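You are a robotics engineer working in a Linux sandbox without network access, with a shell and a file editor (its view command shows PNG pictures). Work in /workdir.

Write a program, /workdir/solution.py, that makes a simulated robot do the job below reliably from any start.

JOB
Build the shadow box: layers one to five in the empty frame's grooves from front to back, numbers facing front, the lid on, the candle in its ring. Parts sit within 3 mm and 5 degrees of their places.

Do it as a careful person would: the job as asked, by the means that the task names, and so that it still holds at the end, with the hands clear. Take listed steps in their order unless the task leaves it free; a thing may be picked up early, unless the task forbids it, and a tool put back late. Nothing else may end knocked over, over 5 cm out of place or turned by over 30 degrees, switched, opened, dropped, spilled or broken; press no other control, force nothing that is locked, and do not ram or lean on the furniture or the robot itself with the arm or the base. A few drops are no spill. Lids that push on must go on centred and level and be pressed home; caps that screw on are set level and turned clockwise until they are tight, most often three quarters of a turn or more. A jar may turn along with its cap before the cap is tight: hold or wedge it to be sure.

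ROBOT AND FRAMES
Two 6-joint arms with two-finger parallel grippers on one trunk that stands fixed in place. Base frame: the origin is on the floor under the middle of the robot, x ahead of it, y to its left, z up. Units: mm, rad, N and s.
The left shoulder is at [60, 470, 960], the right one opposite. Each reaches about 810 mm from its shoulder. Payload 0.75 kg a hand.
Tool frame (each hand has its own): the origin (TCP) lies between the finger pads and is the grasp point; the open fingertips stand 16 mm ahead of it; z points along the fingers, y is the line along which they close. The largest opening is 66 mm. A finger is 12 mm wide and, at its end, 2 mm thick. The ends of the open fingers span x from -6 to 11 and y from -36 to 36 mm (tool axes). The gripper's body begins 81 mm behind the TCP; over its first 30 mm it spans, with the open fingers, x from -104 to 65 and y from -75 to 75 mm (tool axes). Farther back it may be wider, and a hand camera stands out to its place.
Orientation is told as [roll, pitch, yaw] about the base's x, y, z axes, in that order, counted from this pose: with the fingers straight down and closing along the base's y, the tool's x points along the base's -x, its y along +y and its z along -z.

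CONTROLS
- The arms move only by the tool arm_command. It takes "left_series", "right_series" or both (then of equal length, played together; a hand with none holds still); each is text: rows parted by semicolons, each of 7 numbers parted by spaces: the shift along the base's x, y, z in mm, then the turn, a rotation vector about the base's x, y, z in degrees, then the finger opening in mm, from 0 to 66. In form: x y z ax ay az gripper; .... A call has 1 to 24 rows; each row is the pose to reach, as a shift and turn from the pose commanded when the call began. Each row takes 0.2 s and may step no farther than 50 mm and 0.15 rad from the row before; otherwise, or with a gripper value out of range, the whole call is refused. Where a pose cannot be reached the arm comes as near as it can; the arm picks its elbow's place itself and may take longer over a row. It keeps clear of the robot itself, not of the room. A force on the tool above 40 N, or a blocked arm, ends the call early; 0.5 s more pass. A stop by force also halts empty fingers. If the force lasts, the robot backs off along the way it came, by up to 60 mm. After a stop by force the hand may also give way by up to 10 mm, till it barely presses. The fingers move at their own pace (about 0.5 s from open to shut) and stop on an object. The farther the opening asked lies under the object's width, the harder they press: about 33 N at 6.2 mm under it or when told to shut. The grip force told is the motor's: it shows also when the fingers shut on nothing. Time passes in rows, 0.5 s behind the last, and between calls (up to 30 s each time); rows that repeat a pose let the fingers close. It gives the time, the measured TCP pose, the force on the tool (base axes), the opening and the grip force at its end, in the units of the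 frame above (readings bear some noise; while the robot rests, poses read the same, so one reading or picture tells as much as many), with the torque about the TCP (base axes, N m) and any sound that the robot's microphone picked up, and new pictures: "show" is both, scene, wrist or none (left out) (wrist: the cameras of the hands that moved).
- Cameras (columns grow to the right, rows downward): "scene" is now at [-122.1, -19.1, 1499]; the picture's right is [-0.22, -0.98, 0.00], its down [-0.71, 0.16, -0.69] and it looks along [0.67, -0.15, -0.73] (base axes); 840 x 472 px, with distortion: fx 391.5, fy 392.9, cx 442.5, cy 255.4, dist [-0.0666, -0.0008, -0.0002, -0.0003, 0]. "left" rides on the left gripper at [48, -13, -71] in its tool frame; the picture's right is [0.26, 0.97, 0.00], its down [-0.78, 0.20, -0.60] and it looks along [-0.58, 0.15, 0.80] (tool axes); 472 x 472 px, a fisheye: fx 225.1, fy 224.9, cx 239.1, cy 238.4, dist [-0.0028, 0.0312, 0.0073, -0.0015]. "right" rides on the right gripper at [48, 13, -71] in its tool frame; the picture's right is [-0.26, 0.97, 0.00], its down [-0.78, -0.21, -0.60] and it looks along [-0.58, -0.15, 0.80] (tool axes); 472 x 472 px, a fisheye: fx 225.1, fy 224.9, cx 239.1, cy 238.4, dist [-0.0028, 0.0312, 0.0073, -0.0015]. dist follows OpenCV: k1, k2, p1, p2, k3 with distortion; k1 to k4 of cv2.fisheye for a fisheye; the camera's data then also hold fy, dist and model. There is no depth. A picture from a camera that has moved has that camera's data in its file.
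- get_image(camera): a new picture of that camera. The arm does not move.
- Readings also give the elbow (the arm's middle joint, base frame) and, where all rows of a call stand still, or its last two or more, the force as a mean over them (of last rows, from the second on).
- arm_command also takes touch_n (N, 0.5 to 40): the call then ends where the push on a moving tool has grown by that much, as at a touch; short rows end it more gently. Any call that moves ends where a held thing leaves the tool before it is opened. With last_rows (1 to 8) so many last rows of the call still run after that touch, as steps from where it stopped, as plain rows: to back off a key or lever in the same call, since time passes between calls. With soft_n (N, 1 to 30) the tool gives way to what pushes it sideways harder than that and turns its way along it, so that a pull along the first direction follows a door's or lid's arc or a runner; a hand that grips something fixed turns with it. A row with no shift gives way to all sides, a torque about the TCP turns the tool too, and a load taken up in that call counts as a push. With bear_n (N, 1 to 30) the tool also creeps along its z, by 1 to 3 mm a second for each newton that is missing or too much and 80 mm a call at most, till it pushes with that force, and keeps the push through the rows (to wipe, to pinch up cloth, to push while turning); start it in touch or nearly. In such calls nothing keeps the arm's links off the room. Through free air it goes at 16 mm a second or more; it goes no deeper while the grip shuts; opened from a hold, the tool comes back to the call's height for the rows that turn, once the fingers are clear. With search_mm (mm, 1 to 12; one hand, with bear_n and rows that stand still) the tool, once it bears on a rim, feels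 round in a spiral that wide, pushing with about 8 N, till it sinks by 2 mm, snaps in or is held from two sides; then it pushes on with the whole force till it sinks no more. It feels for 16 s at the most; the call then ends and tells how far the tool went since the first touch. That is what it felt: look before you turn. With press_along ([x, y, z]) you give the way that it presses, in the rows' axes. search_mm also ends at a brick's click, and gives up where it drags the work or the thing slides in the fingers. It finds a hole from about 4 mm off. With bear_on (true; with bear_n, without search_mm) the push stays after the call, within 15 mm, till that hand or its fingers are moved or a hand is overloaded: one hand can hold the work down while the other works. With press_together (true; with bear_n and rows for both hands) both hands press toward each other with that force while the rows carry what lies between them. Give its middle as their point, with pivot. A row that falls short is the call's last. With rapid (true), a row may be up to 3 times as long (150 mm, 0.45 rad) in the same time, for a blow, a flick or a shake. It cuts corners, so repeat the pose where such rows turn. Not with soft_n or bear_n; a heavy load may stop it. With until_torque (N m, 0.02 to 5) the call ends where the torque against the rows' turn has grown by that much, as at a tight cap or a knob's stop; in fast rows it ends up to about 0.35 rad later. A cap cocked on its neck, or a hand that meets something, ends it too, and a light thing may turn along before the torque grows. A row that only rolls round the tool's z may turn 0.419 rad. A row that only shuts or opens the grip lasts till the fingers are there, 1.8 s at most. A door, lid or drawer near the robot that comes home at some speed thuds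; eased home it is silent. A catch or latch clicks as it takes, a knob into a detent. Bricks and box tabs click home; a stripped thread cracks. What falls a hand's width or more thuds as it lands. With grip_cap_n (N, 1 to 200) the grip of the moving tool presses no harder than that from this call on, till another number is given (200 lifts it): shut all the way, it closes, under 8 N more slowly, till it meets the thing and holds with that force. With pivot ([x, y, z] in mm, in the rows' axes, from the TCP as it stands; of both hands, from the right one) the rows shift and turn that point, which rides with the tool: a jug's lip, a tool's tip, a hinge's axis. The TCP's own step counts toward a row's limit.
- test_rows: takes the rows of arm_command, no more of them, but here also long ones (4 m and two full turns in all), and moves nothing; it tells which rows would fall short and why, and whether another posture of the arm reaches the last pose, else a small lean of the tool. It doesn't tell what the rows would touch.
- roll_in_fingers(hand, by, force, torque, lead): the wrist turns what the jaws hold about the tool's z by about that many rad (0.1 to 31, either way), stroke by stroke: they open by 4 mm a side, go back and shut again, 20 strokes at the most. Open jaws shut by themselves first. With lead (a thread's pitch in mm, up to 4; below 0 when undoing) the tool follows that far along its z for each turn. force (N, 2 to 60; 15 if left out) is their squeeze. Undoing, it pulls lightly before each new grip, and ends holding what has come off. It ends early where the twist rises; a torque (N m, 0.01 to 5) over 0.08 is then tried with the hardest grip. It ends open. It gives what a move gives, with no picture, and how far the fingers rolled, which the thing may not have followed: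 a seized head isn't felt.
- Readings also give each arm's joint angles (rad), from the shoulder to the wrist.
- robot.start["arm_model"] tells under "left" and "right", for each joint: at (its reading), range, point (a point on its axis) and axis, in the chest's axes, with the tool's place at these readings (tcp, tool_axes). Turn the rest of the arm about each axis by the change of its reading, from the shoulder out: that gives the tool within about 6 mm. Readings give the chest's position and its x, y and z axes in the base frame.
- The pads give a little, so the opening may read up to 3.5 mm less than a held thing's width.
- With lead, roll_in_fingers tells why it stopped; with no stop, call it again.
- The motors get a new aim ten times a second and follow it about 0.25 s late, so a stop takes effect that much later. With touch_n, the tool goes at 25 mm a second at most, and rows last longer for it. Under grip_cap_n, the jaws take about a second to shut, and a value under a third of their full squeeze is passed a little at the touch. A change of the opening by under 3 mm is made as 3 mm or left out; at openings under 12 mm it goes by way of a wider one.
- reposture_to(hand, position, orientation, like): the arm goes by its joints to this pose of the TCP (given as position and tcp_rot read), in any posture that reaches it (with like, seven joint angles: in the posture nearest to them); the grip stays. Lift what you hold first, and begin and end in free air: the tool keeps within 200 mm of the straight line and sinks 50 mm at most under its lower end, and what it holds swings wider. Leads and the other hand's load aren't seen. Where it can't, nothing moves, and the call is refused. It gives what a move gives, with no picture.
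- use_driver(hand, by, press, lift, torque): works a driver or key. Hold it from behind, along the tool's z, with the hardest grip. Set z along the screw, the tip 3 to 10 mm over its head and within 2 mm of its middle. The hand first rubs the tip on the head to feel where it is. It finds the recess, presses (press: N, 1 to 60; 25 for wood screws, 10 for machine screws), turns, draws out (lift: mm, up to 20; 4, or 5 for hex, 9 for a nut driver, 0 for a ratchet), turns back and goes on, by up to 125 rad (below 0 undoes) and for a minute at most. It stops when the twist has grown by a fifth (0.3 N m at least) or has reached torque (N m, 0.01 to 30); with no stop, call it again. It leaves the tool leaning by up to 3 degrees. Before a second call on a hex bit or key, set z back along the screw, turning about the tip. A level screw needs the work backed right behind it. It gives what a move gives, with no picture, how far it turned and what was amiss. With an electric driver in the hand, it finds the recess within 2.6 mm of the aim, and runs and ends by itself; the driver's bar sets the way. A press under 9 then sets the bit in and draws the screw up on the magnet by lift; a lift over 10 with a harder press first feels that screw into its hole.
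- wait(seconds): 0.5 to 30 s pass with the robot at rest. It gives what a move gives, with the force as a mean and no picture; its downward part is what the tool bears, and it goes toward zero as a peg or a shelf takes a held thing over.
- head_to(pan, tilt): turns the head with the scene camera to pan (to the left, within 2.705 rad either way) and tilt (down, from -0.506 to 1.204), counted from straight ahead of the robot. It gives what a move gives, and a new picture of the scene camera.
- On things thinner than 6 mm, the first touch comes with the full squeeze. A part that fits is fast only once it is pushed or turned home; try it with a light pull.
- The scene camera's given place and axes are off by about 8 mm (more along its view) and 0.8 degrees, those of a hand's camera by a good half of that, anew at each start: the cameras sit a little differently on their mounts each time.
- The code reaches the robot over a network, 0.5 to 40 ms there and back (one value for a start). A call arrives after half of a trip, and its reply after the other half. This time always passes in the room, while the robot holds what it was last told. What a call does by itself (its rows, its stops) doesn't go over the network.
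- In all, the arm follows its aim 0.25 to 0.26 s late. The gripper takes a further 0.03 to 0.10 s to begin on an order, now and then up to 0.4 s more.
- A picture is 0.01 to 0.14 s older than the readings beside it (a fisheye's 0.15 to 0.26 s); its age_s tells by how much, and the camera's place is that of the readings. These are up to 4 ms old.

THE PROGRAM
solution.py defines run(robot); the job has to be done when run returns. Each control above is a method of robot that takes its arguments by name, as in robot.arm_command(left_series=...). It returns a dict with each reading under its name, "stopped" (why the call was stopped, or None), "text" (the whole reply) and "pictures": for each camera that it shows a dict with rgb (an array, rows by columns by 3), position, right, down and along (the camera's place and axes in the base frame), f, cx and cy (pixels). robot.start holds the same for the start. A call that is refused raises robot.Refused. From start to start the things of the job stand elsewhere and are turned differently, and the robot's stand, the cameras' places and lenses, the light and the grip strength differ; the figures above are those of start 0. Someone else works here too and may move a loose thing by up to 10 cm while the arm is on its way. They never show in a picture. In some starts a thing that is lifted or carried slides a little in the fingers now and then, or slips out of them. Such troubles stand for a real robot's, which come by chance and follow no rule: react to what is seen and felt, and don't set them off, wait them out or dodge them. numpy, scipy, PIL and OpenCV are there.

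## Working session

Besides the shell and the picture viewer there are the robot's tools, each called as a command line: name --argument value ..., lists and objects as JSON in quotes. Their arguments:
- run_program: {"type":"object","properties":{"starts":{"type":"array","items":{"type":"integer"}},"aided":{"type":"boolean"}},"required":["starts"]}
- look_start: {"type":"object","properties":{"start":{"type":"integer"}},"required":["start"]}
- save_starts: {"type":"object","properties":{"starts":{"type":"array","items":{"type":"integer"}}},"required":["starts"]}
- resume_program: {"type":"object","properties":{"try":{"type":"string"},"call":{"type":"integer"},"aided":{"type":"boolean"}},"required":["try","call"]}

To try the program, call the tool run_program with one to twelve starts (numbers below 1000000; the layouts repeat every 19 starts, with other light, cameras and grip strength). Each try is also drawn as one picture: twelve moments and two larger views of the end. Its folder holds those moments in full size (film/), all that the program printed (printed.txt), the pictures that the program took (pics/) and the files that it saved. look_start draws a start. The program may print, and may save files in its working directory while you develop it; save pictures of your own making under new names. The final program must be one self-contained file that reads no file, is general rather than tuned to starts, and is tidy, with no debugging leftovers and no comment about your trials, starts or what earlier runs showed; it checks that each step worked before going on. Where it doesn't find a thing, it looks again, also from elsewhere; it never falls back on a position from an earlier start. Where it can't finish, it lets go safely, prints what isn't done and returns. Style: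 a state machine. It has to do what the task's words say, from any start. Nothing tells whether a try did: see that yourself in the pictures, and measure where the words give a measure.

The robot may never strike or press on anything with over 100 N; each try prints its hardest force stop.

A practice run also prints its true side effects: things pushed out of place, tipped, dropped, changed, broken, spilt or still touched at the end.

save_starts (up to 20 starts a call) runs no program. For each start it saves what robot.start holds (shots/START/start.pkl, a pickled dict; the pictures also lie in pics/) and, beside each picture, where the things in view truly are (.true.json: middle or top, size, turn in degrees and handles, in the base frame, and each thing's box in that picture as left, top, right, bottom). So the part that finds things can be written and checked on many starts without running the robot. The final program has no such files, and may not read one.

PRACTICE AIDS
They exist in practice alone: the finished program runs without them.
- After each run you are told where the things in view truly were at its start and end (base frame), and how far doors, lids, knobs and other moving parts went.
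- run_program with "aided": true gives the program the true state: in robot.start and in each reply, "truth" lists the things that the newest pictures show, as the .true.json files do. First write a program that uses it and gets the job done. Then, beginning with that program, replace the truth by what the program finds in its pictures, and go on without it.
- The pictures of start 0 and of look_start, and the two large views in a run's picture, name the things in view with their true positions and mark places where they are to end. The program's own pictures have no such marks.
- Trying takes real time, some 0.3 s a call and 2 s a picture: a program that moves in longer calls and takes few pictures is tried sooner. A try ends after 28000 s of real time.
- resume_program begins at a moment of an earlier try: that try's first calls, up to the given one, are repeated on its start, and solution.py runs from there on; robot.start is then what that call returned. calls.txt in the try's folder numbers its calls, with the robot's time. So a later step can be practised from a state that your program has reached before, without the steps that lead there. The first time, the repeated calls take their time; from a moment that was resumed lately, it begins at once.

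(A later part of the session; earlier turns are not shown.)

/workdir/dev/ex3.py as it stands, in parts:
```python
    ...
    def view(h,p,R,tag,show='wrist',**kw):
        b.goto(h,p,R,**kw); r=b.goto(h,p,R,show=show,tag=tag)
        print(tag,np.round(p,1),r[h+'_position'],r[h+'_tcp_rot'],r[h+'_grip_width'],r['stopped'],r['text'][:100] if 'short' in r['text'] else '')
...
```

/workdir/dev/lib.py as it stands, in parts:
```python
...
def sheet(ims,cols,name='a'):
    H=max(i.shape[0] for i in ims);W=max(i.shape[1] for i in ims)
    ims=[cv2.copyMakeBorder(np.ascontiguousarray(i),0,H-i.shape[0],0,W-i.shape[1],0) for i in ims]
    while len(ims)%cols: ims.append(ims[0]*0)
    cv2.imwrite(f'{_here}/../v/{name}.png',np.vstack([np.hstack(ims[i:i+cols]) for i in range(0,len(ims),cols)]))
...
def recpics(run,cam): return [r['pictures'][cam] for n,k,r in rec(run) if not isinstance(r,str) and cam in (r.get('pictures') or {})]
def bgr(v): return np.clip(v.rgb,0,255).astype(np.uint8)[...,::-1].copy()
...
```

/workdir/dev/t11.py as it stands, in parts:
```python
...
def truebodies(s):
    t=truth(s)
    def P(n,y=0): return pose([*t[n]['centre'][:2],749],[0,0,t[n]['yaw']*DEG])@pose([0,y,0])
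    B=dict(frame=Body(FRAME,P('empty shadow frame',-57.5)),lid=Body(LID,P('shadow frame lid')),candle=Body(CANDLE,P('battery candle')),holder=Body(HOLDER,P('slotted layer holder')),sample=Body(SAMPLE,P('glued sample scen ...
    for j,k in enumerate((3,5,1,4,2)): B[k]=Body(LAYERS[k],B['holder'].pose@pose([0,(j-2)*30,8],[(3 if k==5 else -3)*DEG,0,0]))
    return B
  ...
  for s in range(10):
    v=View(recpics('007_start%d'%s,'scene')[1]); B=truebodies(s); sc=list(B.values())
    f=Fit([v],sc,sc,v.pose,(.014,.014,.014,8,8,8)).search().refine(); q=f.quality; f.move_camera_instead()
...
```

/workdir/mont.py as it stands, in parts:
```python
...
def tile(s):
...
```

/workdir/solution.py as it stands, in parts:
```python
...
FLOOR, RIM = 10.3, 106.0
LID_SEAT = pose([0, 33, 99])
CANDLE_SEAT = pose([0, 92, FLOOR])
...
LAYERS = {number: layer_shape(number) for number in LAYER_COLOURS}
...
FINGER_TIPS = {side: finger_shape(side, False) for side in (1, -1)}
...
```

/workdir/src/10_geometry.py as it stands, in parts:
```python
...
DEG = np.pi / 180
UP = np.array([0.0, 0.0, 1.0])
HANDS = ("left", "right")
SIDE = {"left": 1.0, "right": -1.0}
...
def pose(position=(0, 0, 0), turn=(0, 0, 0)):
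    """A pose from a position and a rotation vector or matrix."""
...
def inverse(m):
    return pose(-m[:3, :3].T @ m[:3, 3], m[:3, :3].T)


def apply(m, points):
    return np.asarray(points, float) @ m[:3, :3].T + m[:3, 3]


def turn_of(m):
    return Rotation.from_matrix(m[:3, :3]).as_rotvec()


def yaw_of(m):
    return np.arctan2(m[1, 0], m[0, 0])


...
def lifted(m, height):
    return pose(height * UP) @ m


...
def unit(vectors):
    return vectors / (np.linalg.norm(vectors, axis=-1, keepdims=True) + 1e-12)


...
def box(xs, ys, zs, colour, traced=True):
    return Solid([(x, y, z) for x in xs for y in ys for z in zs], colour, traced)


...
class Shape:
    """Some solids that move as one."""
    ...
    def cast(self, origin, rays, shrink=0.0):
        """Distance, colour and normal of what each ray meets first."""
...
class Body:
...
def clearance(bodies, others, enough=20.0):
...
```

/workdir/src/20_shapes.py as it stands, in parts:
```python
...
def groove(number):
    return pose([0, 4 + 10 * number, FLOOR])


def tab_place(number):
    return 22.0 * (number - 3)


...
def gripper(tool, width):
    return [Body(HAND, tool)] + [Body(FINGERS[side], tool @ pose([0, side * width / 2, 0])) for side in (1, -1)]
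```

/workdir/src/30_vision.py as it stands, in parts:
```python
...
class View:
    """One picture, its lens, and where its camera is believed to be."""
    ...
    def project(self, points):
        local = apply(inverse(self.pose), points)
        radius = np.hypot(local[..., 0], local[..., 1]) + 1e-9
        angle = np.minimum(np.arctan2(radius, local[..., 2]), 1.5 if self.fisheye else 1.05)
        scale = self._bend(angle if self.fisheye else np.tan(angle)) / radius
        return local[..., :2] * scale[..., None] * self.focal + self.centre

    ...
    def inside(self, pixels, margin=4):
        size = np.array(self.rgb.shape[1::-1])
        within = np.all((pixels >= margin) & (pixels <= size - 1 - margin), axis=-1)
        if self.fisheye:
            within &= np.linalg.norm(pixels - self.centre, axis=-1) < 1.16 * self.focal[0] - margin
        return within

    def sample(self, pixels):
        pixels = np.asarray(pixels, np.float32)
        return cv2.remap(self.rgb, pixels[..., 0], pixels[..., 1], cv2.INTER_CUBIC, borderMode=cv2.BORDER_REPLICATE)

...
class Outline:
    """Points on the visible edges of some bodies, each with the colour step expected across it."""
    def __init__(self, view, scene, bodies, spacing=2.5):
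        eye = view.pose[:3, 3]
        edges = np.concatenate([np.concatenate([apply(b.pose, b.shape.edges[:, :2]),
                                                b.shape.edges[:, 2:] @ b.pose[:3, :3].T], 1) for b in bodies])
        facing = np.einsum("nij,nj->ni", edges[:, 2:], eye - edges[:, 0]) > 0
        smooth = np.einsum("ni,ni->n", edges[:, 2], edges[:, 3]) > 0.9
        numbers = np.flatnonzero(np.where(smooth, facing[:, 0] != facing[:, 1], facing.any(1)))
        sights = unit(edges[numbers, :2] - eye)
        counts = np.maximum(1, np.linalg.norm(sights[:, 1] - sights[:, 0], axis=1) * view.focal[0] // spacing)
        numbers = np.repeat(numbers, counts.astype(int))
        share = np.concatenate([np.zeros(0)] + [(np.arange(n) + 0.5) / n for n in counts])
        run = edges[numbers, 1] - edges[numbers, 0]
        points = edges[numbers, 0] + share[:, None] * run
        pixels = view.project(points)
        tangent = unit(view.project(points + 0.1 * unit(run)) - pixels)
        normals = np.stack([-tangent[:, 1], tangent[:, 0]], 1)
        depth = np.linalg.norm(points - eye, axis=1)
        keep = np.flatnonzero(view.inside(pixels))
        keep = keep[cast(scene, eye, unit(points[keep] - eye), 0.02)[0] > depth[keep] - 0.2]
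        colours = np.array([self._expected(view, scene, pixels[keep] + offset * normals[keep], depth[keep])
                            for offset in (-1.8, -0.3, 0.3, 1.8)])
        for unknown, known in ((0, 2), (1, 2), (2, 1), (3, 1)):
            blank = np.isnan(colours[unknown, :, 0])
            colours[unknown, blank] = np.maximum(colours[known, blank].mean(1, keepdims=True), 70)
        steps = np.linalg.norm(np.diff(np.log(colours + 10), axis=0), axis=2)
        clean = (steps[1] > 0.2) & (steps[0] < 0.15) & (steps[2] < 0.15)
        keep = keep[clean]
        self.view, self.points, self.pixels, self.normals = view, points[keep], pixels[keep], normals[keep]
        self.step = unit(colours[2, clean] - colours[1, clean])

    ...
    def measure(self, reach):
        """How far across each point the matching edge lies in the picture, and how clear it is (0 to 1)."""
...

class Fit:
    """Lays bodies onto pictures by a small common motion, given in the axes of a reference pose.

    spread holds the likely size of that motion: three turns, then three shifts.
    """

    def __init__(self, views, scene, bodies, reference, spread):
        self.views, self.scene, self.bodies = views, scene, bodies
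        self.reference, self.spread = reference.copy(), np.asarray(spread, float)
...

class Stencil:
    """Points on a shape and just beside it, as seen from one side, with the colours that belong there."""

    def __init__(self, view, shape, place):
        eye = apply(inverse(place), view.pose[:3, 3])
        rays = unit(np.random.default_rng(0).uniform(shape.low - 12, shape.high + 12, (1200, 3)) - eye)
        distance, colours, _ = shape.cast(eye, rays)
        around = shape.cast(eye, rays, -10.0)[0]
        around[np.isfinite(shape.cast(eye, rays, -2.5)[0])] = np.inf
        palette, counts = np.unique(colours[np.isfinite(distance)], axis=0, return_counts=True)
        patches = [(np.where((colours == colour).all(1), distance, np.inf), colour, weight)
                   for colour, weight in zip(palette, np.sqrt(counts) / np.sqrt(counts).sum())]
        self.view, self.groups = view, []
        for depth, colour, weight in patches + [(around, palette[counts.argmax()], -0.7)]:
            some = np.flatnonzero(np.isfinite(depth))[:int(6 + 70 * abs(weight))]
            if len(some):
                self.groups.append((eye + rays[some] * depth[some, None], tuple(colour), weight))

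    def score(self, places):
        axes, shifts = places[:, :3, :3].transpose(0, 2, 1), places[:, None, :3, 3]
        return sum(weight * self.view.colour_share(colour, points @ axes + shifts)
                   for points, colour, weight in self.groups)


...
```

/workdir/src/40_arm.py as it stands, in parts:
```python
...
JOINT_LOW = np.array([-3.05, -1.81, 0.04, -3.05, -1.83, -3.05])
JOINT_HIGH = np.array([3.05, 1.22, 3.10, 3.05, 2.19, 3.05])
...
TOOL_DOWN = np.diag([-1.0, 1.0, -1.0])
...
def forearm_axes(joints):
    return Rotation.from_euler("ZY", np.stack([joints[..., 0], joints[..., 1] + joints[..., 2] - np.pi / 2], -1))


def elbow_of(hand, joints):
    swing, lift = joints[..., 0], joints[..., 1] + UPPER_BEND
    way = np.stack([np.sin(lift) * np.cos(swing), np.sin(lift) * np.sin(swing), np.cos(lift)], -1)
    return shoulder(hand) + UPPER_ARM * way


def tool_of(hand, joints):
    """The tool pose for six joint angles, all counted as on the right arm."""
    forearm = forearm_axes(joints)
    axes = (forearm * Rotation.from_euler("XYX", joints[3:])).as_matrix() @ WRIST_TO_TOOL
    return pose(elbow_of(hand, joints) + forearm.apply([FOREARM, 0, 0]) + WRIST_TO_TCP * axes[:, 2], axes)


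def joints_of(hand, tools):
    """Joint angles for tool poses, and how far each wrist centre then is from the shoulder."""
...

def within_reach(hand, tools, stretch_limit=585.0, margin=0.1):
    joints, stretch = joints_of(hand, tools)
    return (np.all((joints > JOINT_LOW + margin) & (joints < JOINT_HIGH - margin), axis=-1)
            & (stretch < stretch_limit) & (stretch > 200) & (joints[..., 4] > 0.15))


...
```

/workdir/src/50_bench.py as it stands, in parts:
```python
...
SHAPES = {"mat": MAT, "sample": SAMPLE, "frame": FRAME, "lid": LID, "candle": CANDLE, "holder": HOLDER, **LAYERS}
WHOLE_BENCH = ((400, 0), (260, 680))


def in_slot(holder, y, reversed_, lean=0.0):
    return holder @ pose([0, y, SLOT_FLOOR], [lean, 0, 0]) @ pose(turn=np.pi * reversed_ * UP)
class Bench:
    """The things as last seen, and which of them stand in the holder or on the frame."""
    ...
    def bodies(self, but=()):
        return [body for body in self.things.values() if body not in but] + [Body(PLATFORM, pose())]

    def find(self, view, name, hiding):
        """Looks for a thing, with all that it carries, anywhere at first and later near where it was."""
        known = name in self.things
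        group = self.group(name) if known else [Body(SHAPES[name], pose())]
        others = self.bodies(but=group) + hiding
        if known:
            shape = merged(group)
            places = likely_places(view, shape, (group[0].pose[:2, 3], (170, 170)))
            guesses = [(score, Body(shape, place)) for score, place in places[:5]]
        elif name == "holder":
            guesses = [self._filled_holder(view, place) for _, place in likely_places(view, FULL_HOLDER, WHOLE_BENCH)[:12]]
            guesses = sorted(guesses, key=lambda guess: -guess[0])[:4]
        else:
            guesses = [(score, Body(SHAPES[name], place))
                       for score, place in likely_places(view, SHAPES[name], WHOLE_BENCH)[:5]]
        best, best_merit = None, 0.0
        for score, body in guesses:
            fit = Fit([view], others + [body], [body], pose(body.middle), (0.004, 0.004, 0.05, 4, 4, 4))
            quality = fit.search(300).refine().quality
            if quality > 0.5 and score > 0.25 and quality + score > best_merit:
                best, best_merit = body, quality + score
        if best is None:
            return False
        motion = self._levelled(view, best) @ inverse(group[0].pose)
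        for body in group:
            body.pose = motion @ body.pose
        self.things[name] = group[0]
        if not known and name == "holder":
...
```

```bash
cd /workdir; python - <<'EOF'
import re
s=open('src/30_vision.py').read()
a=s.index('class Fit:'); b=s.index('class Stencil:')
new='''class Freedom:
    """A small unknown motion that some bodies and cameras share, in the axes of a reference pose.

    spread holds its likely size: three turns, then three shifts.  Steps are counted in spreads.
    """

    def __init__(self, movers, reference, spread):
        self.movers, self.reference, self.spread = movers, reference.copy(), np.asarray(spread, float)
        self.taken = np.zeros(6)

    def move(self, step):
        twist = step * self.spread
        motion = self.reference @ pose(twist[3:], twist[:3]) @ inverse(self.reference)
        for mover in self.movers:
            mover.pose = motion @ mover.pose
        self.reference, self.taken = motion @ self.reference, self.taken + step

    def sense(self, outline):
        """1 if it moves what is outlined, -1 if it moves the camera, 0 if both or neither."""
        return (outline.bodies[0] in self.movers) - (outline.view in self.movers)

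    def pixels(self, outline, steps, some=slice(None)):
        """Where an outline's points would be seen after each of the steps."""
        twists = steps * self.spread * abs(self.sense(outline))
        turns, shifts = Rotation.from_rotvec(twists[:, :3]).as_matrix(), twists[:, None, 3:]
        local = apply(inverse(self.reference), outline.points[some])
        moved = (local - shifts) @ turns if self.sense(outline) < 0 else local @ turns.transpose(0, 2, 1) + shifts
        return outline.view.project(apply(self.reference, moved))


class Fit:
    """Lays bodies onto pictures by way of some freedoms.  A sight is a view and bodies in it that move as one."""

    def __init__(self, scene, sights, freedoms):
        self.scene, self.sights, self.freedoms = scene, sights, freedoms
        self.start = [(mover, mover.pose) for freedom in freedoms for mover in freedom.movers]
        self.counts, self.qualities = np.zeros(len(sights), int), np.zeros(len(sights))

    @property
    def quality(self):
        """The share of the outlines' points that lie on an edge in the picture."""
        return self.qualities @ self.counts / max(self.counts.sum(), 1)

    def _outlines(self):
        outlines = {number: Outline(view, self.scene, bodies) for number, (view, bodies) in enumerate(self.sights)}
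        return {number: outline for number, outline in outlines.items() if len(outline.points) >= 8}

    def _match(self, outline, steps, blur):
        some = np.linspace(0, len(outline.points) - 1, int(min(len(outline.points), 6 * len(outline.points) ** 0.5)))
        some, slopes = some.astype(int), outline.view.slopes(blur)
        weights = (outline.normals[some, :, None] * outline.step[some, None]).reshape(-1, 6).astype(np.float32)
        at = np.rint(self.freedoms[0].pixels(outline, steps, some)).astype(int)
        at = np.clip(at, 0, np.array(slopes.shape[1::-1]) - 1)
        return np.clip(np.einsum("knc,nc->kn", slopes[at[..., 1], at[..., 0]], weights) / 14, -0.3, 1)

    def search(self, tries=500):
        """A wide random search over the first freedom, for when the bodies may be many pixels off."""
        random, freedom = np.random.default_rng(0), self.freedoms[0]
        for blur, width in ((3.0, 1.0), (1.8, 0.35), (1.2, 0.15)):
            outlines = [outline for outline in self._outlines().values() if freedom.sense(outline)]
            best = np.zeros((1, 6))
            for narrowing in (1.0, 0.5, 0.3, 0.15) if outlines else ():
                steps = np.vstack([best, random.choice(best, tries) + random.normal(size=(tries, 6)) * width * narrowing])
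                score = np.hstack([self._match(outline, steps, blur) for outline in outlines]).mean(1)
                best = steps[np.argsort(0.003 * ((freedom.taken + steps) ** 2).sum(1) - score)[:12]]
            freedom.move(best[0])
        return self

    def _slope(self, outline):
        probes = np.eye(6) * 1e-3
        return np.hstack([np.einsum("knc,nc->nk", freedom.pixels(outline, probes) - outline.pixels, outline.normals)
                          for freedom in self.freedoms]) * 1e3

    def refine(self, reaches=(3, 2, 1.5)):
        """Robust least squares, over all freedoms, on the edges within so many pixels of the outlines."""
        for reach in reaches:
            outlines = self._outlines()
            self.counts[:], self.qualities[:] = 0, 0.0
            if not outlines:
                break
            offset, weight = np.hstack([outline.measure(reach) for outline in outlines.values()])
            slope = np.vstack([self._slope(outline) for outline in outlines.values()])
            taken, miss = np.concatenate([freedom.taken for freedom in self.freedoms]), offset
            for scale in reach * np.array([0.8, 0.5, 0.3, 0.25, 0.25]):
                trust = weight / (1 + (miss / scale) ** 2) ** 1.5 / 0.6 ** 2
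                step = np.linalg.solve(slope.T @ (slope * trust[:, None]) + np.eye(len(taken)),
                                       slope.T @ (trust * offset) - taken)
                miss = offset - slope @ step
            for freedom, own in zip(self.freedoms, step.reshape(-1, 6)):
                freedom.move(own)
            owner = np.concatenate([np.full(len(outline.points), number) for number, outline in outlines.items()])
            self.counts = np.bincount(owner, minlength=len(self.sights))
            hits = np.bincount(owner, (np.abs(miss) < 0.8) * np.minimum(2 * weight, 1), len(self.sights))
            self.qualities = hits / np.maximum(self.counts, 1)
        return self

    def undo(self):
        for mover, start in self.start:
            mover.pose = start


'''
s=s[:a]+new+s[b:]
s=s.replace("""        self.view, self.points, self.pixels, self.normals = view, points[keep], pixels[keep], normals[keep]
""","""        self.view, self.bodies = view, bodies
        self.points, self.pixels, self.normals = points[keep], pixels[keep], normals[keep]
""")
open('src/30_vision.py','w').write(s)
EOF
cat > dev/t15.py <<'EOF'
from lib import *
from t11 import truebodies
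for s in (0,9):
    v=View(recpics('007_start%d'%s,'scene')[1]); im=cv2.resize(bgr(v),None,fx=1.5,fy=1.5)
    M=truebodies(s)['mat'].pose
    for x in range(-800,801,100):
        for y in range(-100,601,100):
            p=v.project(apply(M,[x,y,-9]))*1.5; cv2.circle(im,tuple(p.astype(int)),2,(0,0,255),-1)
            if x%200==0 and y%200==0: cv2.putText(im,'%d,%d'%(x,y),tuple(p.astype(int)),0,.35,(255,0,0))
    if s==0: a=im
sheet([a[:560],im[:560]],1)
EOF
cd dev; python t15.py
```

```text
(no output)
```

View /workdir/v/a.png

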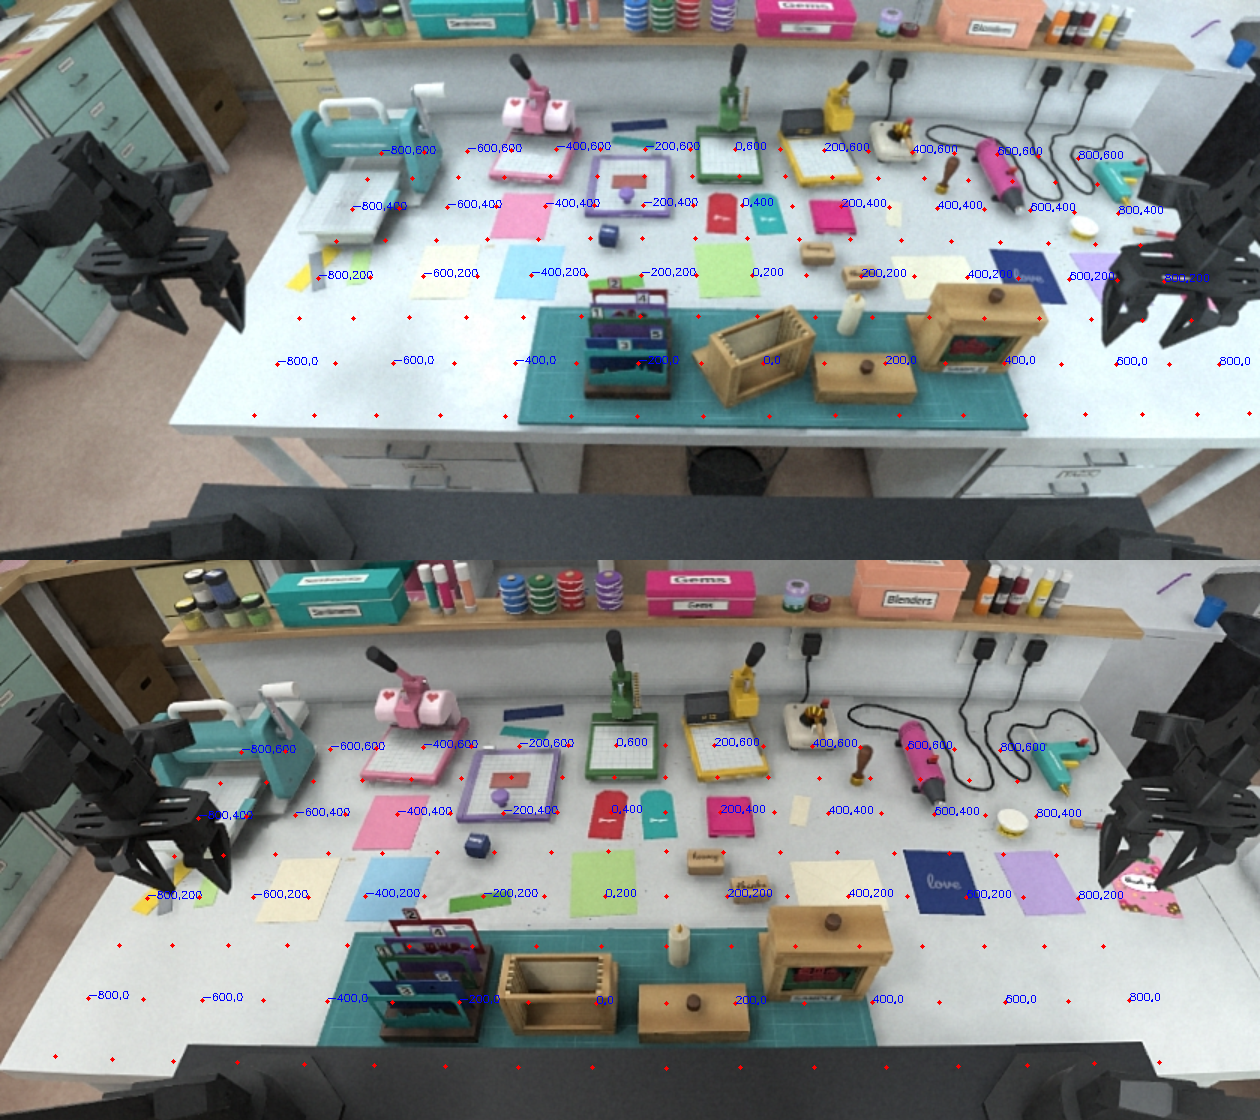

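```bash
cd /workdir; python - <<'EOF'
s=open('src/40_arm.py').read()
a=s.index('def within_reach'); 
s=s[:a]+'''def strain(hand, tools):
    """How near tool poses bring the arm to its limits: 0 at ease, 1 close to a limit, infinite beyond."""
    joints, stretch = joints_of(hand, tools)
    room = np.minimum(joints - JOINT_LOW, JOINT_HIGH - joints).min(-1)
    nearness = np.max([(stretch - 520) / 65, (330 - stretch) / 90, (0.45 - room) / 0.33, (0.55 - joints[..., 4]) / 0.33], 0)
    return np.where(nearness > 1.1, np.inf, np.maximum(nearness, 0) ** 2)


def limbs(hand, tool, width):
    """The bodies of an arm, from the fingers to the elbow."""
    joints = joints_of(hand, tool)[0]
    return gripper(tool, width) + [Body(FOREARM_SHAPE, pose(elbow_of(hand, joints), forearm_axes(joints).as_matrix()))]


class Trouble(Exception):
    """A step did not work out."""


class Arm:
    """One arm.  Its readings are put right by joint offsets that are learnt from pictures."""

    # Each joint has to travel this far to get over its friction and play.
    RUN_UP = np.array([0.025, 0.05, 0.05, 0.04, 0.035, 0.035])

    def __init__(self, robot, hand):
        self.robot, self.hand = robot, hand
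        self.offsets = np.zeros(9)
        self.doubt = np.diag([0.012] * 3 + [0.045] * 3 + [8.0] * 3) ** 2
        self.note(robot.start)
        self.opening = min(66.0, self.width)
        self.mount = inverse(self.reading) @ View(robot.start["pictures"][hand]).pose

    def note(self, reply):
        axes = Rotation.from_euler("xyz", reply[self.hand + "_tcp_rot"]).as_matrix() @ TOOL_DOWN
        self.reading = pose(reply[self.hand + "_position"], axes)
        self.width = reply[self.hand + "_grip_width"]

    def _tool(self, offsets):
        return pose(offsets[6:]) @ tool_of(self.hand, joints_of(self.hand, self.reading)[0] + offsets[:6])

    @property
    def tool(self):
        return self._tool(self.offsets)

    def bodies(self):
        return limbs(self.hand, self.tool, self.width)

    def learn(self, tool):
        """One Kalman step on the offsets, from the tool pose that a picture showed."""
        def miss(offsets):
            guess = self._tool(offsets)
            return np.concatenate([tool[:3, 3] - guess[:3, 3], turn_of(tool @ inverse(guess))])

        self.doubt = self.doubt + np.diag([0.003] * 6 + [1.2] * 3) ** 2
        slope = np.array([miss(self.offsets) - miss(self.offsets + step) for step in np.eye(9) * 1e-4]).T * 1e4
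        gain = self.doubt @ slope.T @ np.linalg.inv(slope @ self.doubt @ slope.T + np.diag([0.1] * 3 + [0.0005] * 3) ** 2)
        for _ in range(2):
            self.offsets = self.offsets + gain @ miss(self.offsets)
        self.doubt = self.doubt - gain @ slope @ self.doubt

    def _send(self, rows, **options):
        text = ";".join(" ".join(f"{value:.3f}" for value in (*row, self.opening)) for row in rows)
        reply = self.robot.arm_command(**{self.hand + "_series": text}, **options)
        self.note(reply)
        return reply["stopped"]

    def follow(self, path, pace=25.0, **options):
        """Leads the tool through poses at up to pace mm a row, and tells why it stopped if it did.

        pace may be given for each leg.
        """
        joints = joints_of(self.hand, pose(-self.offsets[6:]) @ np.array(path))[0] - self.offsets[:6]
        corners = [self.reading] + [tool_of(self.hand, angles) for angles in joints]
        aims = []
        for start, end, step in zip(corners, corners[1:], np.broadcast_to(pace, len(joints))):
            shift, turn = end[:3, 3] - start[:3, 3], turn_of(end @ inverse(start))
            count = max(1, int(np.ceil(max(np.linalg.norm(shift), 300 * np.linalg.norm(turn)) / step)))
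            aims += [pose(start[:3, 3] + share * shift, (pose(turn=share * turn) @ start)[:3, :3])
                     for share in np.arange(1, count + 1) / count]
        aims.append(aims[-1])
        origin = self.reading
        for first in range(0, len(aims), 24):
            batch = aims[first:first + 24]
            stopped = self._send([(*(aim[:3, 3] - origin[:3, 3]), *turn_of(aim @ inverse(origin)) / DEG)
                                  for aim in batch], **options)
            if stopped:
                return stopped
            origin = batch[-1]
        return "fell short" if np.linalg.norm(self.reading[:3, 3] - origin[:3, 3]) > 35 else None

    def move(self, path, pace=25.0):
        stopped = self.follow(path, pace)
        if stopped:
            raise Trouble(f"the {self.hand} arm stopped: {stopped}")

    def settle(self, tool, run_up):
        """Comes straight down to a pose, each time with the same run-up of every joint, so that friction repeats."""
        above = lifted(tool, run_up)
        here, there = joints_of(self.hand, np.array([tool, above]))[0]
        way = there - here
        extra = np.where(way < -0.004, -1, 1) * np.maximum(self.RUN_UP - np.abs(way), 0)
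        swung = tool_of(self.hand, there + extra)
        swung = lifted(swung, max(0.0, above[2, 3] - swung[2, 3]))
        risen = lifted(self.tool, max(0.0, above[2, 3] - self.tool[2, 3]))
        self.move([risen, swung, swung, above, tool], pace=[14, 14, 14, 10, 7])

    def grip(self, opening):
        self.opening = opening
        self._send([np.zeros(6)] * 2)

    def look(self):
        view = View(self.robot.get_image(camera=self.hand)["pictures"][self.hand])
        view.pose = self.tool @ self.mount
        return view

    def calibrate(self):
        """Finds from the fingertips in the picture how the camera sits on the hand."""
        view, tool = self.look(), self.tool
        tips = [Body(FINGER_TIPS[side], tool @ pose([0, side * self.width / 2, 0])) for side in (1, -1)]
        fit = Fit(tips, [(view, tips)], [Freedom([view], view.pose, (0.006, 0.006, 0.006, 3, 3, 6))])
        if fit.search().refine().quality > 0.6:
            self.mount = inverse(tool) @ view.pose
        return fit.quality > 0.6
'''
open('src/40_arm.py','w').write(s)

s=open('src/50_bench.py').read()
s=s.replace('''            fit = Fit([view], others + [body], [body], pose(body.middle), (0.004, 0.004, 0.05, 4, 4, 4))
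''','''            freedom = Freedom([body], pose(body.middle), (0.004, 0.004, 0.05, 4, 4, 4))
            fit = Fit(others + [body], [(view, [body])], [freedom])
''').replace("quality > 0.5 and","quality > 0.45 and")
s=s.replace('''    def find(self''','''    def standing(self):
        """The names of the things that stand on the mat by themselves, and of the mat."""
        return [name for name in self.things if name not in self.support]

    def register(self, view, riders, hiding, reference, spread, names):
        """Puts a camera and the things named right by each other, and tells how well each of them fits the picture.

        riders are bodies that move with the camera; hiding are others that may be in the way.
        """
        sights, freedoms, owners = [], [Freedom([view] + riders, reference, spread)], []
        for name in names:
            group = self.group(name)
            freedoms.append(Freedom(group, pose(group[0].middle), ON_THE_MAT))
            if name == "holder":
                freedoms += [Freedom([layer], layer.pose, IN_A_SLOT) for layer in group[1:]]
            parts = [[body] for body in group] if name == "holder" else [group]
            sights += [(view, bodies) for bodies in parts]
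            owners += [name] * len(parts)
        fit = Fit(self.bodies() + riders + hiding, sights, freedoms).search().refine((4, 3, 2, 1.5))
        counts = {name: fit.counts[np.equal(owners, name)].sum() for name in names}
        return fit, {name: (fit.qualities * fit.counts)[np.equal(owners, name)].sum() / count
                     for name, count in counts.items() if count >= 25}

    def face_layers(self, view, hiding):
        """Finds for each layer in the holder which way it faces and leans."""
        for layer in self.group("holder")[1:]:
            best, start = (0.0, layer.pose), layer.pose
            for turn in (0, np.pi):
                layer.pose = start @ pose(turn=turn * UP)
                fit = Fit(self.bodies() + hiding, [(view, [layer])], [Freedom([layer], layer.pose, IN_A_SLOT)])
                best = max(best, (fit.search(100).refine().quality, layer.pose), key=lambda entry: entry[0])
            layer.pose = best[1]

    def find(self''')
s=s.replace('''WHOLE_BENCH = ((400, 0), (260, 680))
''','''WHOLE_BENCH = ((400, 0), (260, 680))
ON_THE_MAT = (0.0002, 0.0002, 0.01, 2.5, 2.5, 0.05)
IN_A_SLOT = (0.04, 0.001, 0.004, 0.8, 0.4, 0.1)
''')
open('src/50_bench.py','w').write(s)
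EOF
cat > src/60_plan.py <<'EOF'


# ---------------------------------------------------------------- planning

PARKED = {hand: pose([270, 500 * SIDE[hand], 1040], TOOL_DOWN) for hand in HANDS}
OFF_LIMITS = [Body(Shape([box((180, 900), (-900, 900), (700, 775), GREY, False)]), pose()),
              Body(Shape([box((-300, -70), (-90, 90), (830, 1600), GREY, False)]), pose())]


def pinch(point, yaw, tilt, depth):
    """The tool pose whose pads hold a point at some depth along the fingers; tilt leans it to the camera's side."""
    return pose(point, yaw * UP) @ pose(turn=[0, -tilt, 0]) @ pose(turn=TOOL_DOWN) @ pose([-2.9, 0, -depth])


class Part:
    """How a part may be held and how it goes home.  Heights count from where it rests."""

    def __init__(self, name, seat, grips, symmetry, thickness, opening, lift, mouth, clear, drop, feet, play):
        self.name, self.seat, self.grips = name, seat, grips
        self.turns = [pose(turn=2 * np.pi * step / symmetry * UP) for step in range(symmetry)]
        self.thickness, self.opening = thickness, opening
        self.lift = lift  # frees it from where it stands
        self.mouth = mouth  # where it meets the frame
        self.clear = clear  # where it may swing over the frame
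        self.drop = drop  # how far it may slide home by itself
        self.feet = np.array(feet, float)  # the points that have to be aimed
        self.play = np.array(play)  # how well, along the frame's x and y


def layer_part(number):
    grips = [pinch([tab_place(number), 0, 103], yaw, tilt * DEG, 8) for yaw in (0, np.pi) for tilt in range(-30, 60, 5)]
    return Part(number, groove(number), grips, symmetry=1, thickness=2, opening=22, lift=125, mouth=RIM - FLOOR,
                clear=120, drop=26, feet=[(-59, 0, 0), (59, 0, 0)], play=(0.5, 1.4))


PARTS = [layer_part(number) for number in LAYERS] + [
    Part("lid", LID_SEAT, [pinch([0, 0, 45], yaw * DEG, tilt * DEG, 8) for yaw in range(0, 180, 15)
                           for tilt in range(-30, 41, 10)],
         symmetry=2, thickness=19, opening=44, lift=60, mouth=7, clear=30, drop=0,
         feet=[(x, y, 0) for x in (-74, 74) for y in (-37, 37)], play=(0.6, 0.6)),
    Part("candle", CANDLE_SEAT, [pinch([0, 0, 52], 0, tilt * DEG, 2) for tilt in range(-50, 51, 10)],
         symmetry=24, thickness=30, opening=56, lift=100, mouth=11, clear=18, drop=0, feet=[(0, 0, 0)], play=(0.8, 0.8))]


class Plan:
    """Which hand takes a part, how, and how it sets it down."""

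    def __init__(self, hand, grip, turn, seat, release):
        self.hand, self.grip, self.turn, self.seat, self.release = hand, grip, turn, seat, release


def crowding(gap):
    return np.inf if gap < 1.5 else (max(0.0, 9 - gap) / 7.5) ** 2


def plan_for(part, bench):
    """The plan that strains an arm least and keeps the hand farthest from all else, or None."""
    body, frame = bench.things[part.name], bench.things["frame"].pose
    others = bench.bodies(but=[body])

    def effort(hand, tool, heights):
        return strain(hand, np.array([lifted(tool, height) for height in heights])).max()

    def room(hand, tool, opening):
        return clearance(limbs(hand, tool, opening), others, 9)

    def taking(hand, grip, turn):
        tool = body.pose @ turn @ grip
        cost = effort(hand, tool, (0, part.lift))
        if cost < np.inf:
            cost += crowding(min(room(hand, tool, part.opening), room(hand, lifted(tool, 20), part.opening),
                                 clearance([Body(HAND, tool)], [body], 9)))
        return cost

    def setting(hand, grip, turn, release):
        tool = frame @ part.seat @ turn @ grip
        cost = effort(hand, tool, (release, part.clear + 20)) + (release / 20) ** 2
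        if cost < np.inf:
            cost += crowding(room(hand, lifted(tool, release), part.thickness + 10))
        return cost

    best, best_cost = None, np.inf
    for grip in sorted(part.grips, key=lambda grip: grip[2, 2]):
        for hand in HANDS:
            cost = 1.5 * (1 + grip[2, 2]) / (1 - np.cos(45 * DEG))
            if cost >= best_cost:
                continue
            taken, turn = min((taking(hand, grip, turn), index) for index, turn in enumerate(part.turns))
            if cost + taken >= best_cost:
                continue
            placed, seat, release = min((setting(hand, grip, turn, release), index, release)
                                        for index, turn in enumerate(part.turns) for release in range(0, part.drop + 1, 4))
            if cost + taken + placed < best_cost:
                best, best_cost = Plan(hand, grip, part.turns[turn], part.seat @ part.turns[seat], release), cost + taken + placed
    return best


def route(hand, start, goal, bodies_at, obstacles):
    """Tool poses from start to goal, straight in the joints or by way of raised postures, that touch nothing."""
    def gap(tool):
        return clearance(bodies_at(tool), obstacles, 25)

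    first, last = joints_of(hand, np.array([start, goal]))[0]
    ends, random = (gap(start), gap(goal)), np.random.default_rng(0)
    for attempt in range(80):
        rise = np.array([0, -1, 0, 0, 1, 0]) * 0.08 * min(attempt, 2 + attempt % 4)
        detour = random.normal(size=6) * [1, 0.5, 1, 1, 1, 1] * 0.01 * attempt * (attempt > 4)
        corners = [first, first + 0.1 * (last - first) + rise, (first + last) / 2 + rise + detour,
                   last + 0.1 * (first - last) + rise, last]
        joints = np.vstack([np.linspace(a, b, 2 + int(np.abs((b - a) * [2, 2, 1.5, 1, 1, 1]).max() / 0.12))[1:]
                            for a, b in zip(corners, corners[1:])])
        inner = joints[:-1]
        if np.any((inner < JOINT_LOW + 0.06) | (inner > JOINT_HIGH - 0.06)) or inner[:, 4].min() < 0.12:
            continue
        path = [tool_of(hand, angles) for angles in joints]
        needed = [min(25, *(end - 2 + 0.2 * np.linalg.norm(tool[:3, 3] - near[:3, 3])
                            for end, near in zip(ends, (start, goal)))) for tool in path]
        if all(gap(path[index]) >= needed[index] for index in random.permutation(len(path))):
            return path
    return None


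def lookouts(arm, sample, points, dislike, scene, obstacles):
    """Tool poses from which an arm's camera sees some points well, the best first.

    sample is a picture of that camera; dislike gives a cost for each direction to look from.
    """
    azimuth, elevation, distance, roll = np.array(np.meshgrid(
        np.arange(0, 360, 10) * DEG, np.array([22, 32, 42, 55]) * DEG, (185, 220, 270), np.arange(-90, 91, 30) * DEG)
    ).reshape(4, -1)
    away = np.stack([np.cos(azimuth) * np.cos(elevation), np.sin(azimuth) * np.cos(elevation), np.sin(elevation)], 1)
    right = unit(np.cross(UP, away))
    cameras = np.tile(np.eye(4), (len(away), 1, 1))
    cameras[:, :3, :3] = (np.stack([right, np.cross(right, away), -away], 2)
                          @ Rotation.from_euler("ZX", np.stack([roll, np.full_like(roll, -22 * DEG)], 1)).as_matrix())
    cameras[:, :3, 3] = points.mean(0) + distance[:, None] * away
    tools = cameras @ inverse(arm.mount)
    cost = strain(arm.hand, tools) + dislike(away) + (distance - 185) / 80 + 0.1 * roll ** 2
    found = []
    for index in np.argsort(cost)[:min(400, np.isfinite(cost).sum())]:
        if len(found) >= 3 and cost[index] > sorted(entry[0] for entry in found)[2]:
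            break
        bodies, eye = limbs(arm.hand, tools[index], 66), cameras[index, :3, 3]
        if clearance(bodies, obstacles, 30) < 30:
            continue
        sample.pose = cameras[index]
        seen = cast(scene + bodies, eye, unit(points - eye))[0] > np.linalg.norm(points - eye, axis=1) - 10
        seen &= sample.inside(sample.project(points), 15)
        found.append((cost[index] + 6 * (1 - seen.mean()), tools[index]))
    return [tool for _, tool in sorted(found, key=lambda entry: entry[0])]
EOF
cat > dev/t16.py <<'EOF'
from lib import *
from t11 import truebodies
import time,sys
class R: pass
for s in map(int,sys.argv[1:]):
    b=Bench(); b.things=truebodies(s); b.support={k:'holder' for k in LAYERS}; r=R(); r.start=start(s); arms={h:Arm(r,h) for h in HANDS}
    F=b.things['frame'].pose; print('==',s,round(yaw_of(F)/DEG))
    for p in PARTS:
        t=time.time(); pl=plan_for(p,b); t1=time.time()-t
        if pl is None: print(p.name,'NO PLAN'); continue
        body=b.things[p.name]; A=body.pose@pl.turn@pl.grip; B=F@pl.seat@pl.grip; h=pl.hand; o=[x for x in HANDS if x!=h][0]
        others=b.bodies(but=[body]); q,d=joints_of(h,np.array([A,lifted(A,p.lift),lifted(B,p.clear+20),B]))
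        t=time.time(); rt=route(h,lifted(A,p.lift),lifted(B,p.clear+20),lambda T:limbs(h,T,2)+[Body(body.shape,T@inverse(pl.grip))],others+OFF_LIMITS+limbs(o,PARKED[o],66)); t2=time.time()-t
        body.pose=lifted(F@pl.seat,p.mouth+5); b.support[p.name]='frame'
        pts=np.vstack([apply(body.pose,p.feet),apply(F,[(x,y,RIM) for x in (-70,70) for y in (0,66)]),[body.middle]])
        wk=[x for z in (pl.release,p.mouth,p.clear+20) for x in limbs(h,lifted(B,z),20)]
        t=time.time(); L=lookouts(arms[o],View(r.start['pictures'][o]),pts,lambda a:4*(a@F[:3,0])**2+1.5*a[:,2]**2,limbs(h,body.pose@pl.grip,2),b.bodies()+wk+OFF_LIMITS); t3=time.time()-t
        body.pose=F@pl.seat
        if L:
            e=apply(inverse(F),(L[0]@arms[o].mount)[:3,3])-apply(inverse(F),pts.mean(0)); ob='az%4.0f el%3.0f d%.0f'%(np.arctan2(e[0],-e[1])/DEG,np.arcsin(unit(e)[2])/DEG,np.linalg.norm(e))
        else: ob='NONE'
        print('%-6s %-5s tilt%4.0f rel%3d str %.0f gap %.1f %.1f j6 %5.1f %5.1f route %s obs %s  t %.1f %.1f %.1f'%(p.name,h,np.arcsin(-pl.grip[2,0])/DEG,pl.release,d.max(),clearance(limbs(h,A,p.opening),others),clearance(limbs(h,lifted(B,pl.release),p.thickness+10),others),q[0,5],q[3,5],rt and len(rt),ob,t1,t2,t3),flush=True)
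EOF
cd dev; export OMP_NUM_THREADS=1; (python t16.py 0 2 3 > /tmp/a & python t16.py 9 6 17 > /tmp/b; wait); cat /tmp/a /tmp/b
```

```text
== 0 -64
1      left  tilt  40 rel 12 str 562 gap 10.2 7.4 j6   1.6   0.1 route 11 obs az  14 el 55 d220  t 0.1 0.0 0.8
2      left  tilt  45 rel 20 str 566 gap 10.3 5.5 j6   1.6   0.2 route 12 obs az  24 el 32 d185  t 0.1 0.0 0.7
3      right tilt -30 rel  0 str 585 gap 4.0 2.2 j6   2.3   1.4 route 9 obs az -26 el 42 d220  t 0.2 0.0 0.2
4      right tilt  50 rel 16 str 581 gap 12.5 3.9 j6  -1.4  -2.1 route 9 obs az -26 el 42 d220  t 0.1 0.0 0.2
5      right tilt -25 rel  8 str 568 gap 17.0 2.7 j6   2.3   1.4 route 10 obs az -26 el 42 d185  t 0.2 0.0 0.1
lid    right tilt  -0 rel  0 str 526 gap 10.9 11.7 j6  -2.4  -2.6 route None obs az-146 el 32 d220  t 0.1 1.2 0.4
candle NO PLAN
== 2 -173
1      left  tilt  -0 rel  8 str 492 gap 12.2 6.3 j6   1.0   2.1 route 11 obs az 173 el 22 d220  t 0.2 0.0 0.4
2      left  tilt -15 rel  4 str 466 gap 11.5 3.5 j6   0.8   1.8 route 12 obs az 173 el 22 d220  t 0.4 0.0 0.7
3      left  tilt -15 rel  4 str 467 gap 5.9 3.5 j6   0.6   1.7 route 14 obs az-167 el 22 d220  t 0.4 0.0 0.9
4      left  tilt -15 rel  4 str 473 gap 20.0 3.5 j6   0.7   1.7 route 12 obs az-167 el 32 d220  t 0.5 0.0 0.7
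5      left  tilt -15 rel  8 str 473 gap 20.0 3.6 j6   0.4   1.6 route 14 obs az-167 el 32 d185  t 0.5 0.1 0.4
lid    left  tilt  20 rel  0 str 560 gap 13.1 11.0 j6   0.1   2.1 route 19 obs az-177 el 32 d220  t 0.5 0.1 0.4
candle right tilt  20 rel  0 str 534 gap 20.0 9.2 j6   2.4  -0.8 route 28 obs az  -7 el 22 d220  t 0.7 0.1 0.2
== 3 133
1      right tilt  35 rel 12 str 586 gap 9.5 8.2 j6  -0.8   2.1 route 24 obs az   7 el 22 d270  t 0.2 0.1 0.5
2 NO PLAN
3      right tilt -25 rel  0 str 548 gap 5.0 8.7 j6   2.4  -1.1 route 34 obs az   7 el 22 d270  t 0.2 0.1 0.5
4      right tilt -30 rel  0 str 564 gap 10.3 2.2 j6   2.2  -1.0 route 30 obs az   7 el 22 d270  t 0.2 0.1 0.5
5      right tilt -15 rel  8 str 544 gap 20.0 3.6 j6   2.5  -1.1 route 34 obs az   7 el 22 d270  t 0.4 0.1 0.5
lid    right tilt  -0 rel  0 str 502 gap 17.1 11.7 j6   0.1  -0.3 route 17 obs az   7 el 22 d270  t 0.1 0.1 0.5
candle right tilt  20 rel  0 str 439 gap 20.0 9.2 j6   2.4   0.4 route 23 obs az   7 el 42 d270  t 0.8 0.1 0.8
== 9 -90
1      left  tilt  -0 rel  8 str 429 gap 12.2 6.3 j6   1.2   0.6 route 14 obs NONE  t 0.3 0.1 1.3
2      left  tilt -15 rel  4 str 484 gap 11.5 3.5 j6   0.9   0.4 route 12 obs NONE  t 0.4 0.0 1.3
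3      left  tilt -15 rel  4 str 505 gap 5.9 3.5 j6   0.7   0.4 route 12 obs NONE  t 0.3 0.1 1.3
4      left  tilt -15 rel  4 str 526 gap 20.0 3.5 j6   0.8   0.4 route 8 obs NONE  t 0.5 0.0 1.4
5      left  tilt  10 rel  8 str 531 gap 20.0 3.1 j6  -2.6  -2.7 route 14 obs NONE  t 0.4 0.0 1.3
lid    left  tilt  10 rel  0 str 526 gap 15.7 10.9 j6   0.1   0.4 route None obs NONE  t 0.6 1.4 1.4
candle left  tilt  20 rel  0 str 528 gap 5.1 9.2 j6   0.0   2.5 route None obs az  10 el 55 d270  t 0.9 1.1 1.4
== 6 -89
1      left  tilt -30 rel 12 str 555 gap 10.3 7.6 j6  -1.9  -2.5 route 11 obs az 169 el 32 d185  t 0.2 0.1 0.3
2      left  tilt -30 rel 16 str 577 gap 12.2 3.9 j6  -1.9  -2.5 route 9 obs az 169 el 32 d185  t 0.2 0.0 0.4
3      right tilt -20 rel  4 str 551 gap 5.4 3.2 j6   2.5   2.1 route 12 obs az -31 el 42 d220  t 0.3 0.0 0.7
4      right tilt -25 rel  4 str 566 gap 20.0 2.7 j6   2.3   1.8 route 14 obs az -11 el 42 d220  t 0.3 0.1 0.2
5      right tilt -15 rel  8 str 532 gap 20.0 3.6 j6   2.5   2.1 route 10 obs az -21 el 42 d185  t 0.4 0.0 0.2
lid    right tilt -10 rel  0 str 493 gap 11.5 10.5 j6   0.0   0.3 route 17 obs az -41 el 42 d220  t 0.3 0.1 1.1
candle right tilt  20 rel  0 str 512 gap 17.4 9.2 j6  -1.5  -2.5 route 14 obs az  -1 el 42 d220  t 0.8 0.1 0.6
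== 17 94
1      left  tilt -30 rel 12 str 550 gap 10.3 7.7 j6   0.6  -2.4 route 30 obs az-174 el 22 d220  t 0.2 0.1 0.6
2      left  tilt -20 rel  4 str 560 gap 9.9 3.2 j6   0.8  -2.6 route 30 obs az-174 el 22 d220  t 0.2 0.1 1.4
3      left  tilt -15 rel  4 str 555 gap 5.9 3.5 j6   0.6  -2.6 route 28 obs az-154 el 42 d220  t 0.3 0.1 1.3
4      left  tilt -15 rel  4 str 547 gap 20.0 3.5 j6   0.7  -2.6 route 30 obs az-164 el 42 d220  t 0.3 0.1 0.9
5      left  tilt -15 rel  8 str 512 gap 20.0 3.6 j6   0.5  -2.6 route 28 obs az-174 el 42 d220  t 0.4 0.1 0.7
lid    right tilt  10 rel  0 str 526 gap 8.9 10.2 j6   0.1   0.2 route None obs az  26 el 22 d220  t 0.4 1.1 1.4
candle right tilt  20 rel  0 str 473 gap 18.1 9.2 j6  -1.0   1.5 route None obs NONE  t 0.8 1.4 1.5
```

```bash
cd /workdir; cat > dev/t17.py <<'EOF'
from lib import *
from t11 import truebodies
class R: pass
s=9; b=Bench(); b.things=truebodies(s); r=R(); r.start=start(s); arms={h:Arm(r,h) for h in HANDS}; F=b.things['frame'].pose; p=PARTS[0]; pl=plan_for(p,b); B=F@pl.seat@pl.grip
body=b.things[1]; body.pose=lifted(F@pl.seat,p.mouth+5)
pts=np.vstack([apply(body.pose,p.feet),apply(F,[(x,y,RIM) for x in (-70,70) for y in (0,66)]),[body.middle]])
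wk=[x for z in (pl.release,p.mouth,p.clear+20) for x in limbs('left',lifted(B,z),20)]
import lib
_c=clearance; n=[0]
def cl(bs,obs,e):
    n[0]+=1
    if n[0]%20==0: 
        T=bs[0].pose; print(T[:3,3].round(),T[:3,2].round(2),joints_of('right',T)[0].round(1),[(i,j,round(_c([x],[o],30))) for i,x in enumerate(bs) for j,o in enumerate(obs) if _c([x],[o],30)<30])
    return _c(bs,obs,e)
lib.clearance=cl
print(list(b.things))
L=lookouts(arms['right'],View(r.start['pictures']['right']),pts,lambda a:4*(a@F[:3,0])**2+1.5*a[:,2]**2,[],b.bodies()+wk+OFF_LIMITS)
EOF
cd dev; python t17.py
```

```text
['frame', 'lid', 'candle', 'holder', 'sample', 'mat', 3, 5, 1, 4, 2]
[175.  88. 915.] [ 0.77  0.41 -0.49] [ 1.7  0.6  1.5 -1.3  1.  -1.9] [(0, 11, 10), (0, 12, 17), (0, 16, 11), (0, 25, 24), (1, 12, -5)]
[188.  93. 935.] [ 0.65  0.37 -0.67] [ 1.6  0.6  1.4 -0.9  0.9 -2.3] [(0, 12, -3), (0, 16, -13), (0, 20, 7), (1, 8, 19), (1, 12, -14), (1, 16, 19), (2, 12, 19)]
[138.  83. 918.] [ 0.84  0.4  -0.36] [ 1.8  0.7  1.5 -1.4  1.2 -2.8] [(0, 25, -32), (1, 12, 14), (3, 25, -9)]
[123. 103. 892.] [ 0.96  0.22 -0.16] [ 1.8  1.   1.1 -1.4  1.5 -0.8] [(0, 11, -16), (0, 25, -48), (1, 11, 27), (3, 25, -42)]
[191.  58. 898.] [ 0.64  0.7  -0.33] [ 1.6  0.5  1.9 -2.1  0.8 -1.4] [(0, 11, -16), (0, 12, 27), (1, 8, 21), (1, 12, 24), (2, 11, 20)]
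[167. 119. 920.] [ 0.84  0.19 -0.51] [ 1.7  0.9  1.  -1.1  1.3 -0.2] [(0, 12, 16), (0, 16, 15), (0, 25, -5), (2, 12, -8), (2, 14, 14), (3, 25, 23)]
[ 78. 109. 922.] [ 0.94  0.22 -0.25] [ 1.9  1.   1.  -1.3  1.6 -2.4] [(0, 11, 7), (0, 25, -77), (3, 25, -72)]
[165.  98. 904.] [ 0.85  0.38 -0.36] [ 1.7  0.7  1.4 -1.4  1.1  0.1] [(0, 11, 1), (0, 12, 29), (0, 25, -4), (1, 11, 22), (2, 12, 3), (2, 14, 28), (3, 25, 18)]
[ 91. 109. 953.] [ 0.89  0.22 -0.41] [ 1.8  0.9  1.  -1.2  1.5 -2.5] [(0, 25, -67), (3, 25, -54)]
[205.  72. 935.] [ 0.48  0.57 -0.67] [ 1.5  0.4  1.7 -1.   0.5 -1.7] [(0, 12, -3), (0, 16, 0), (0, 20, 25), (1, 8, 12), (1, 12, 19), (2, 12, -9)]
[212.  55. 921.] [ 0.47  0.72 -0.51] [ 1.4  0.4  1.9 -1.9  0.4 -2.6] [(0, 12, 21), (0, 16, 24), (1, 8, 16), (1, 12, -9), (2, 0, 27), (2, 8, 30)]
[139.  70. 903.] [ 0.86  0.44 -0.25] [ 1.8  0.7  1.6 -1.6  1.2 -0.2] [(0, 11, -16), (0, 25, -34), (1, 11, 20), (2, 12, 29), (3, 25, -14)]
[116.  22. 922.] [ 0.71  0.66 -0.25] [ 1.8  0.4  2.  -1.8  1.1 -1.9] [(0, 11, 7), (0, 25, -11), (3, 25, -4)]
[330.  36. 939.] [-0.47  0.72 -0.51] [0.8 0.7 1.3 1.1 1.2 2.5] [(0, 4, 17), (2, 12, 11)]
[200. 105. 951.] [ 0.55  0.25 -0.79] [ 1.5  0.7  1.1 -0.6  1.1  2.9] [(0, 12, -1), (0, 15, 11), (0, 16, -25), (0, 18, 21), (0, 20, -10), (0, 22, 11), (1, 8, 11), (1, 12, -27), (1, 13, 27), (1, 14, 20), (1, 15, 30), (1, 16, -3), (1, 18, 12), (1, 22, 19), (2, 12, 9)]
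[158. 115. 964.] [ 0.73  0.13 -0.67] [ 1.7  0.8  0.8 -0.8  1.5 -1.4] [(0, 12, 28), (0, 16, 10), (0, 20, 24), (0, 25, 13), (1, 12, -2), (2, 12, 0)]
[100. 108. 969.] [ 0.87  0.15 -0.46] [ 1.8  0.9  0.9 -1.1  1.6 -1.7] [(0, 25, -55), (3, 25, -43)]
[218.  82. 951.] [ 0.34  0.5  -0.79] [ 1.4  0.4  1.5 -0.4  0.7 -1.5] [(0, 12, 8), (0, 16, -27), (0, 20, -12), (1, 8, 13), (1, 12, 23), (2, 8, 17), (2, 12, -27), (2, 14, 26), (2, 16, -3), (2, 18, 27)]
[193.  33. 939.] [ 0.46  0.74 -0.49] [ 1.5  0.3  2.  -2.   0.4 -1.6] [(1, 12, 23), (2, 12, 29)]
[345.  56. 947.] [-0.59  0.59 -0.55] [0.8 0.9 0.8 1.  1.5 2.1] [(0, 16, 29), (2, 12, 10)]
```

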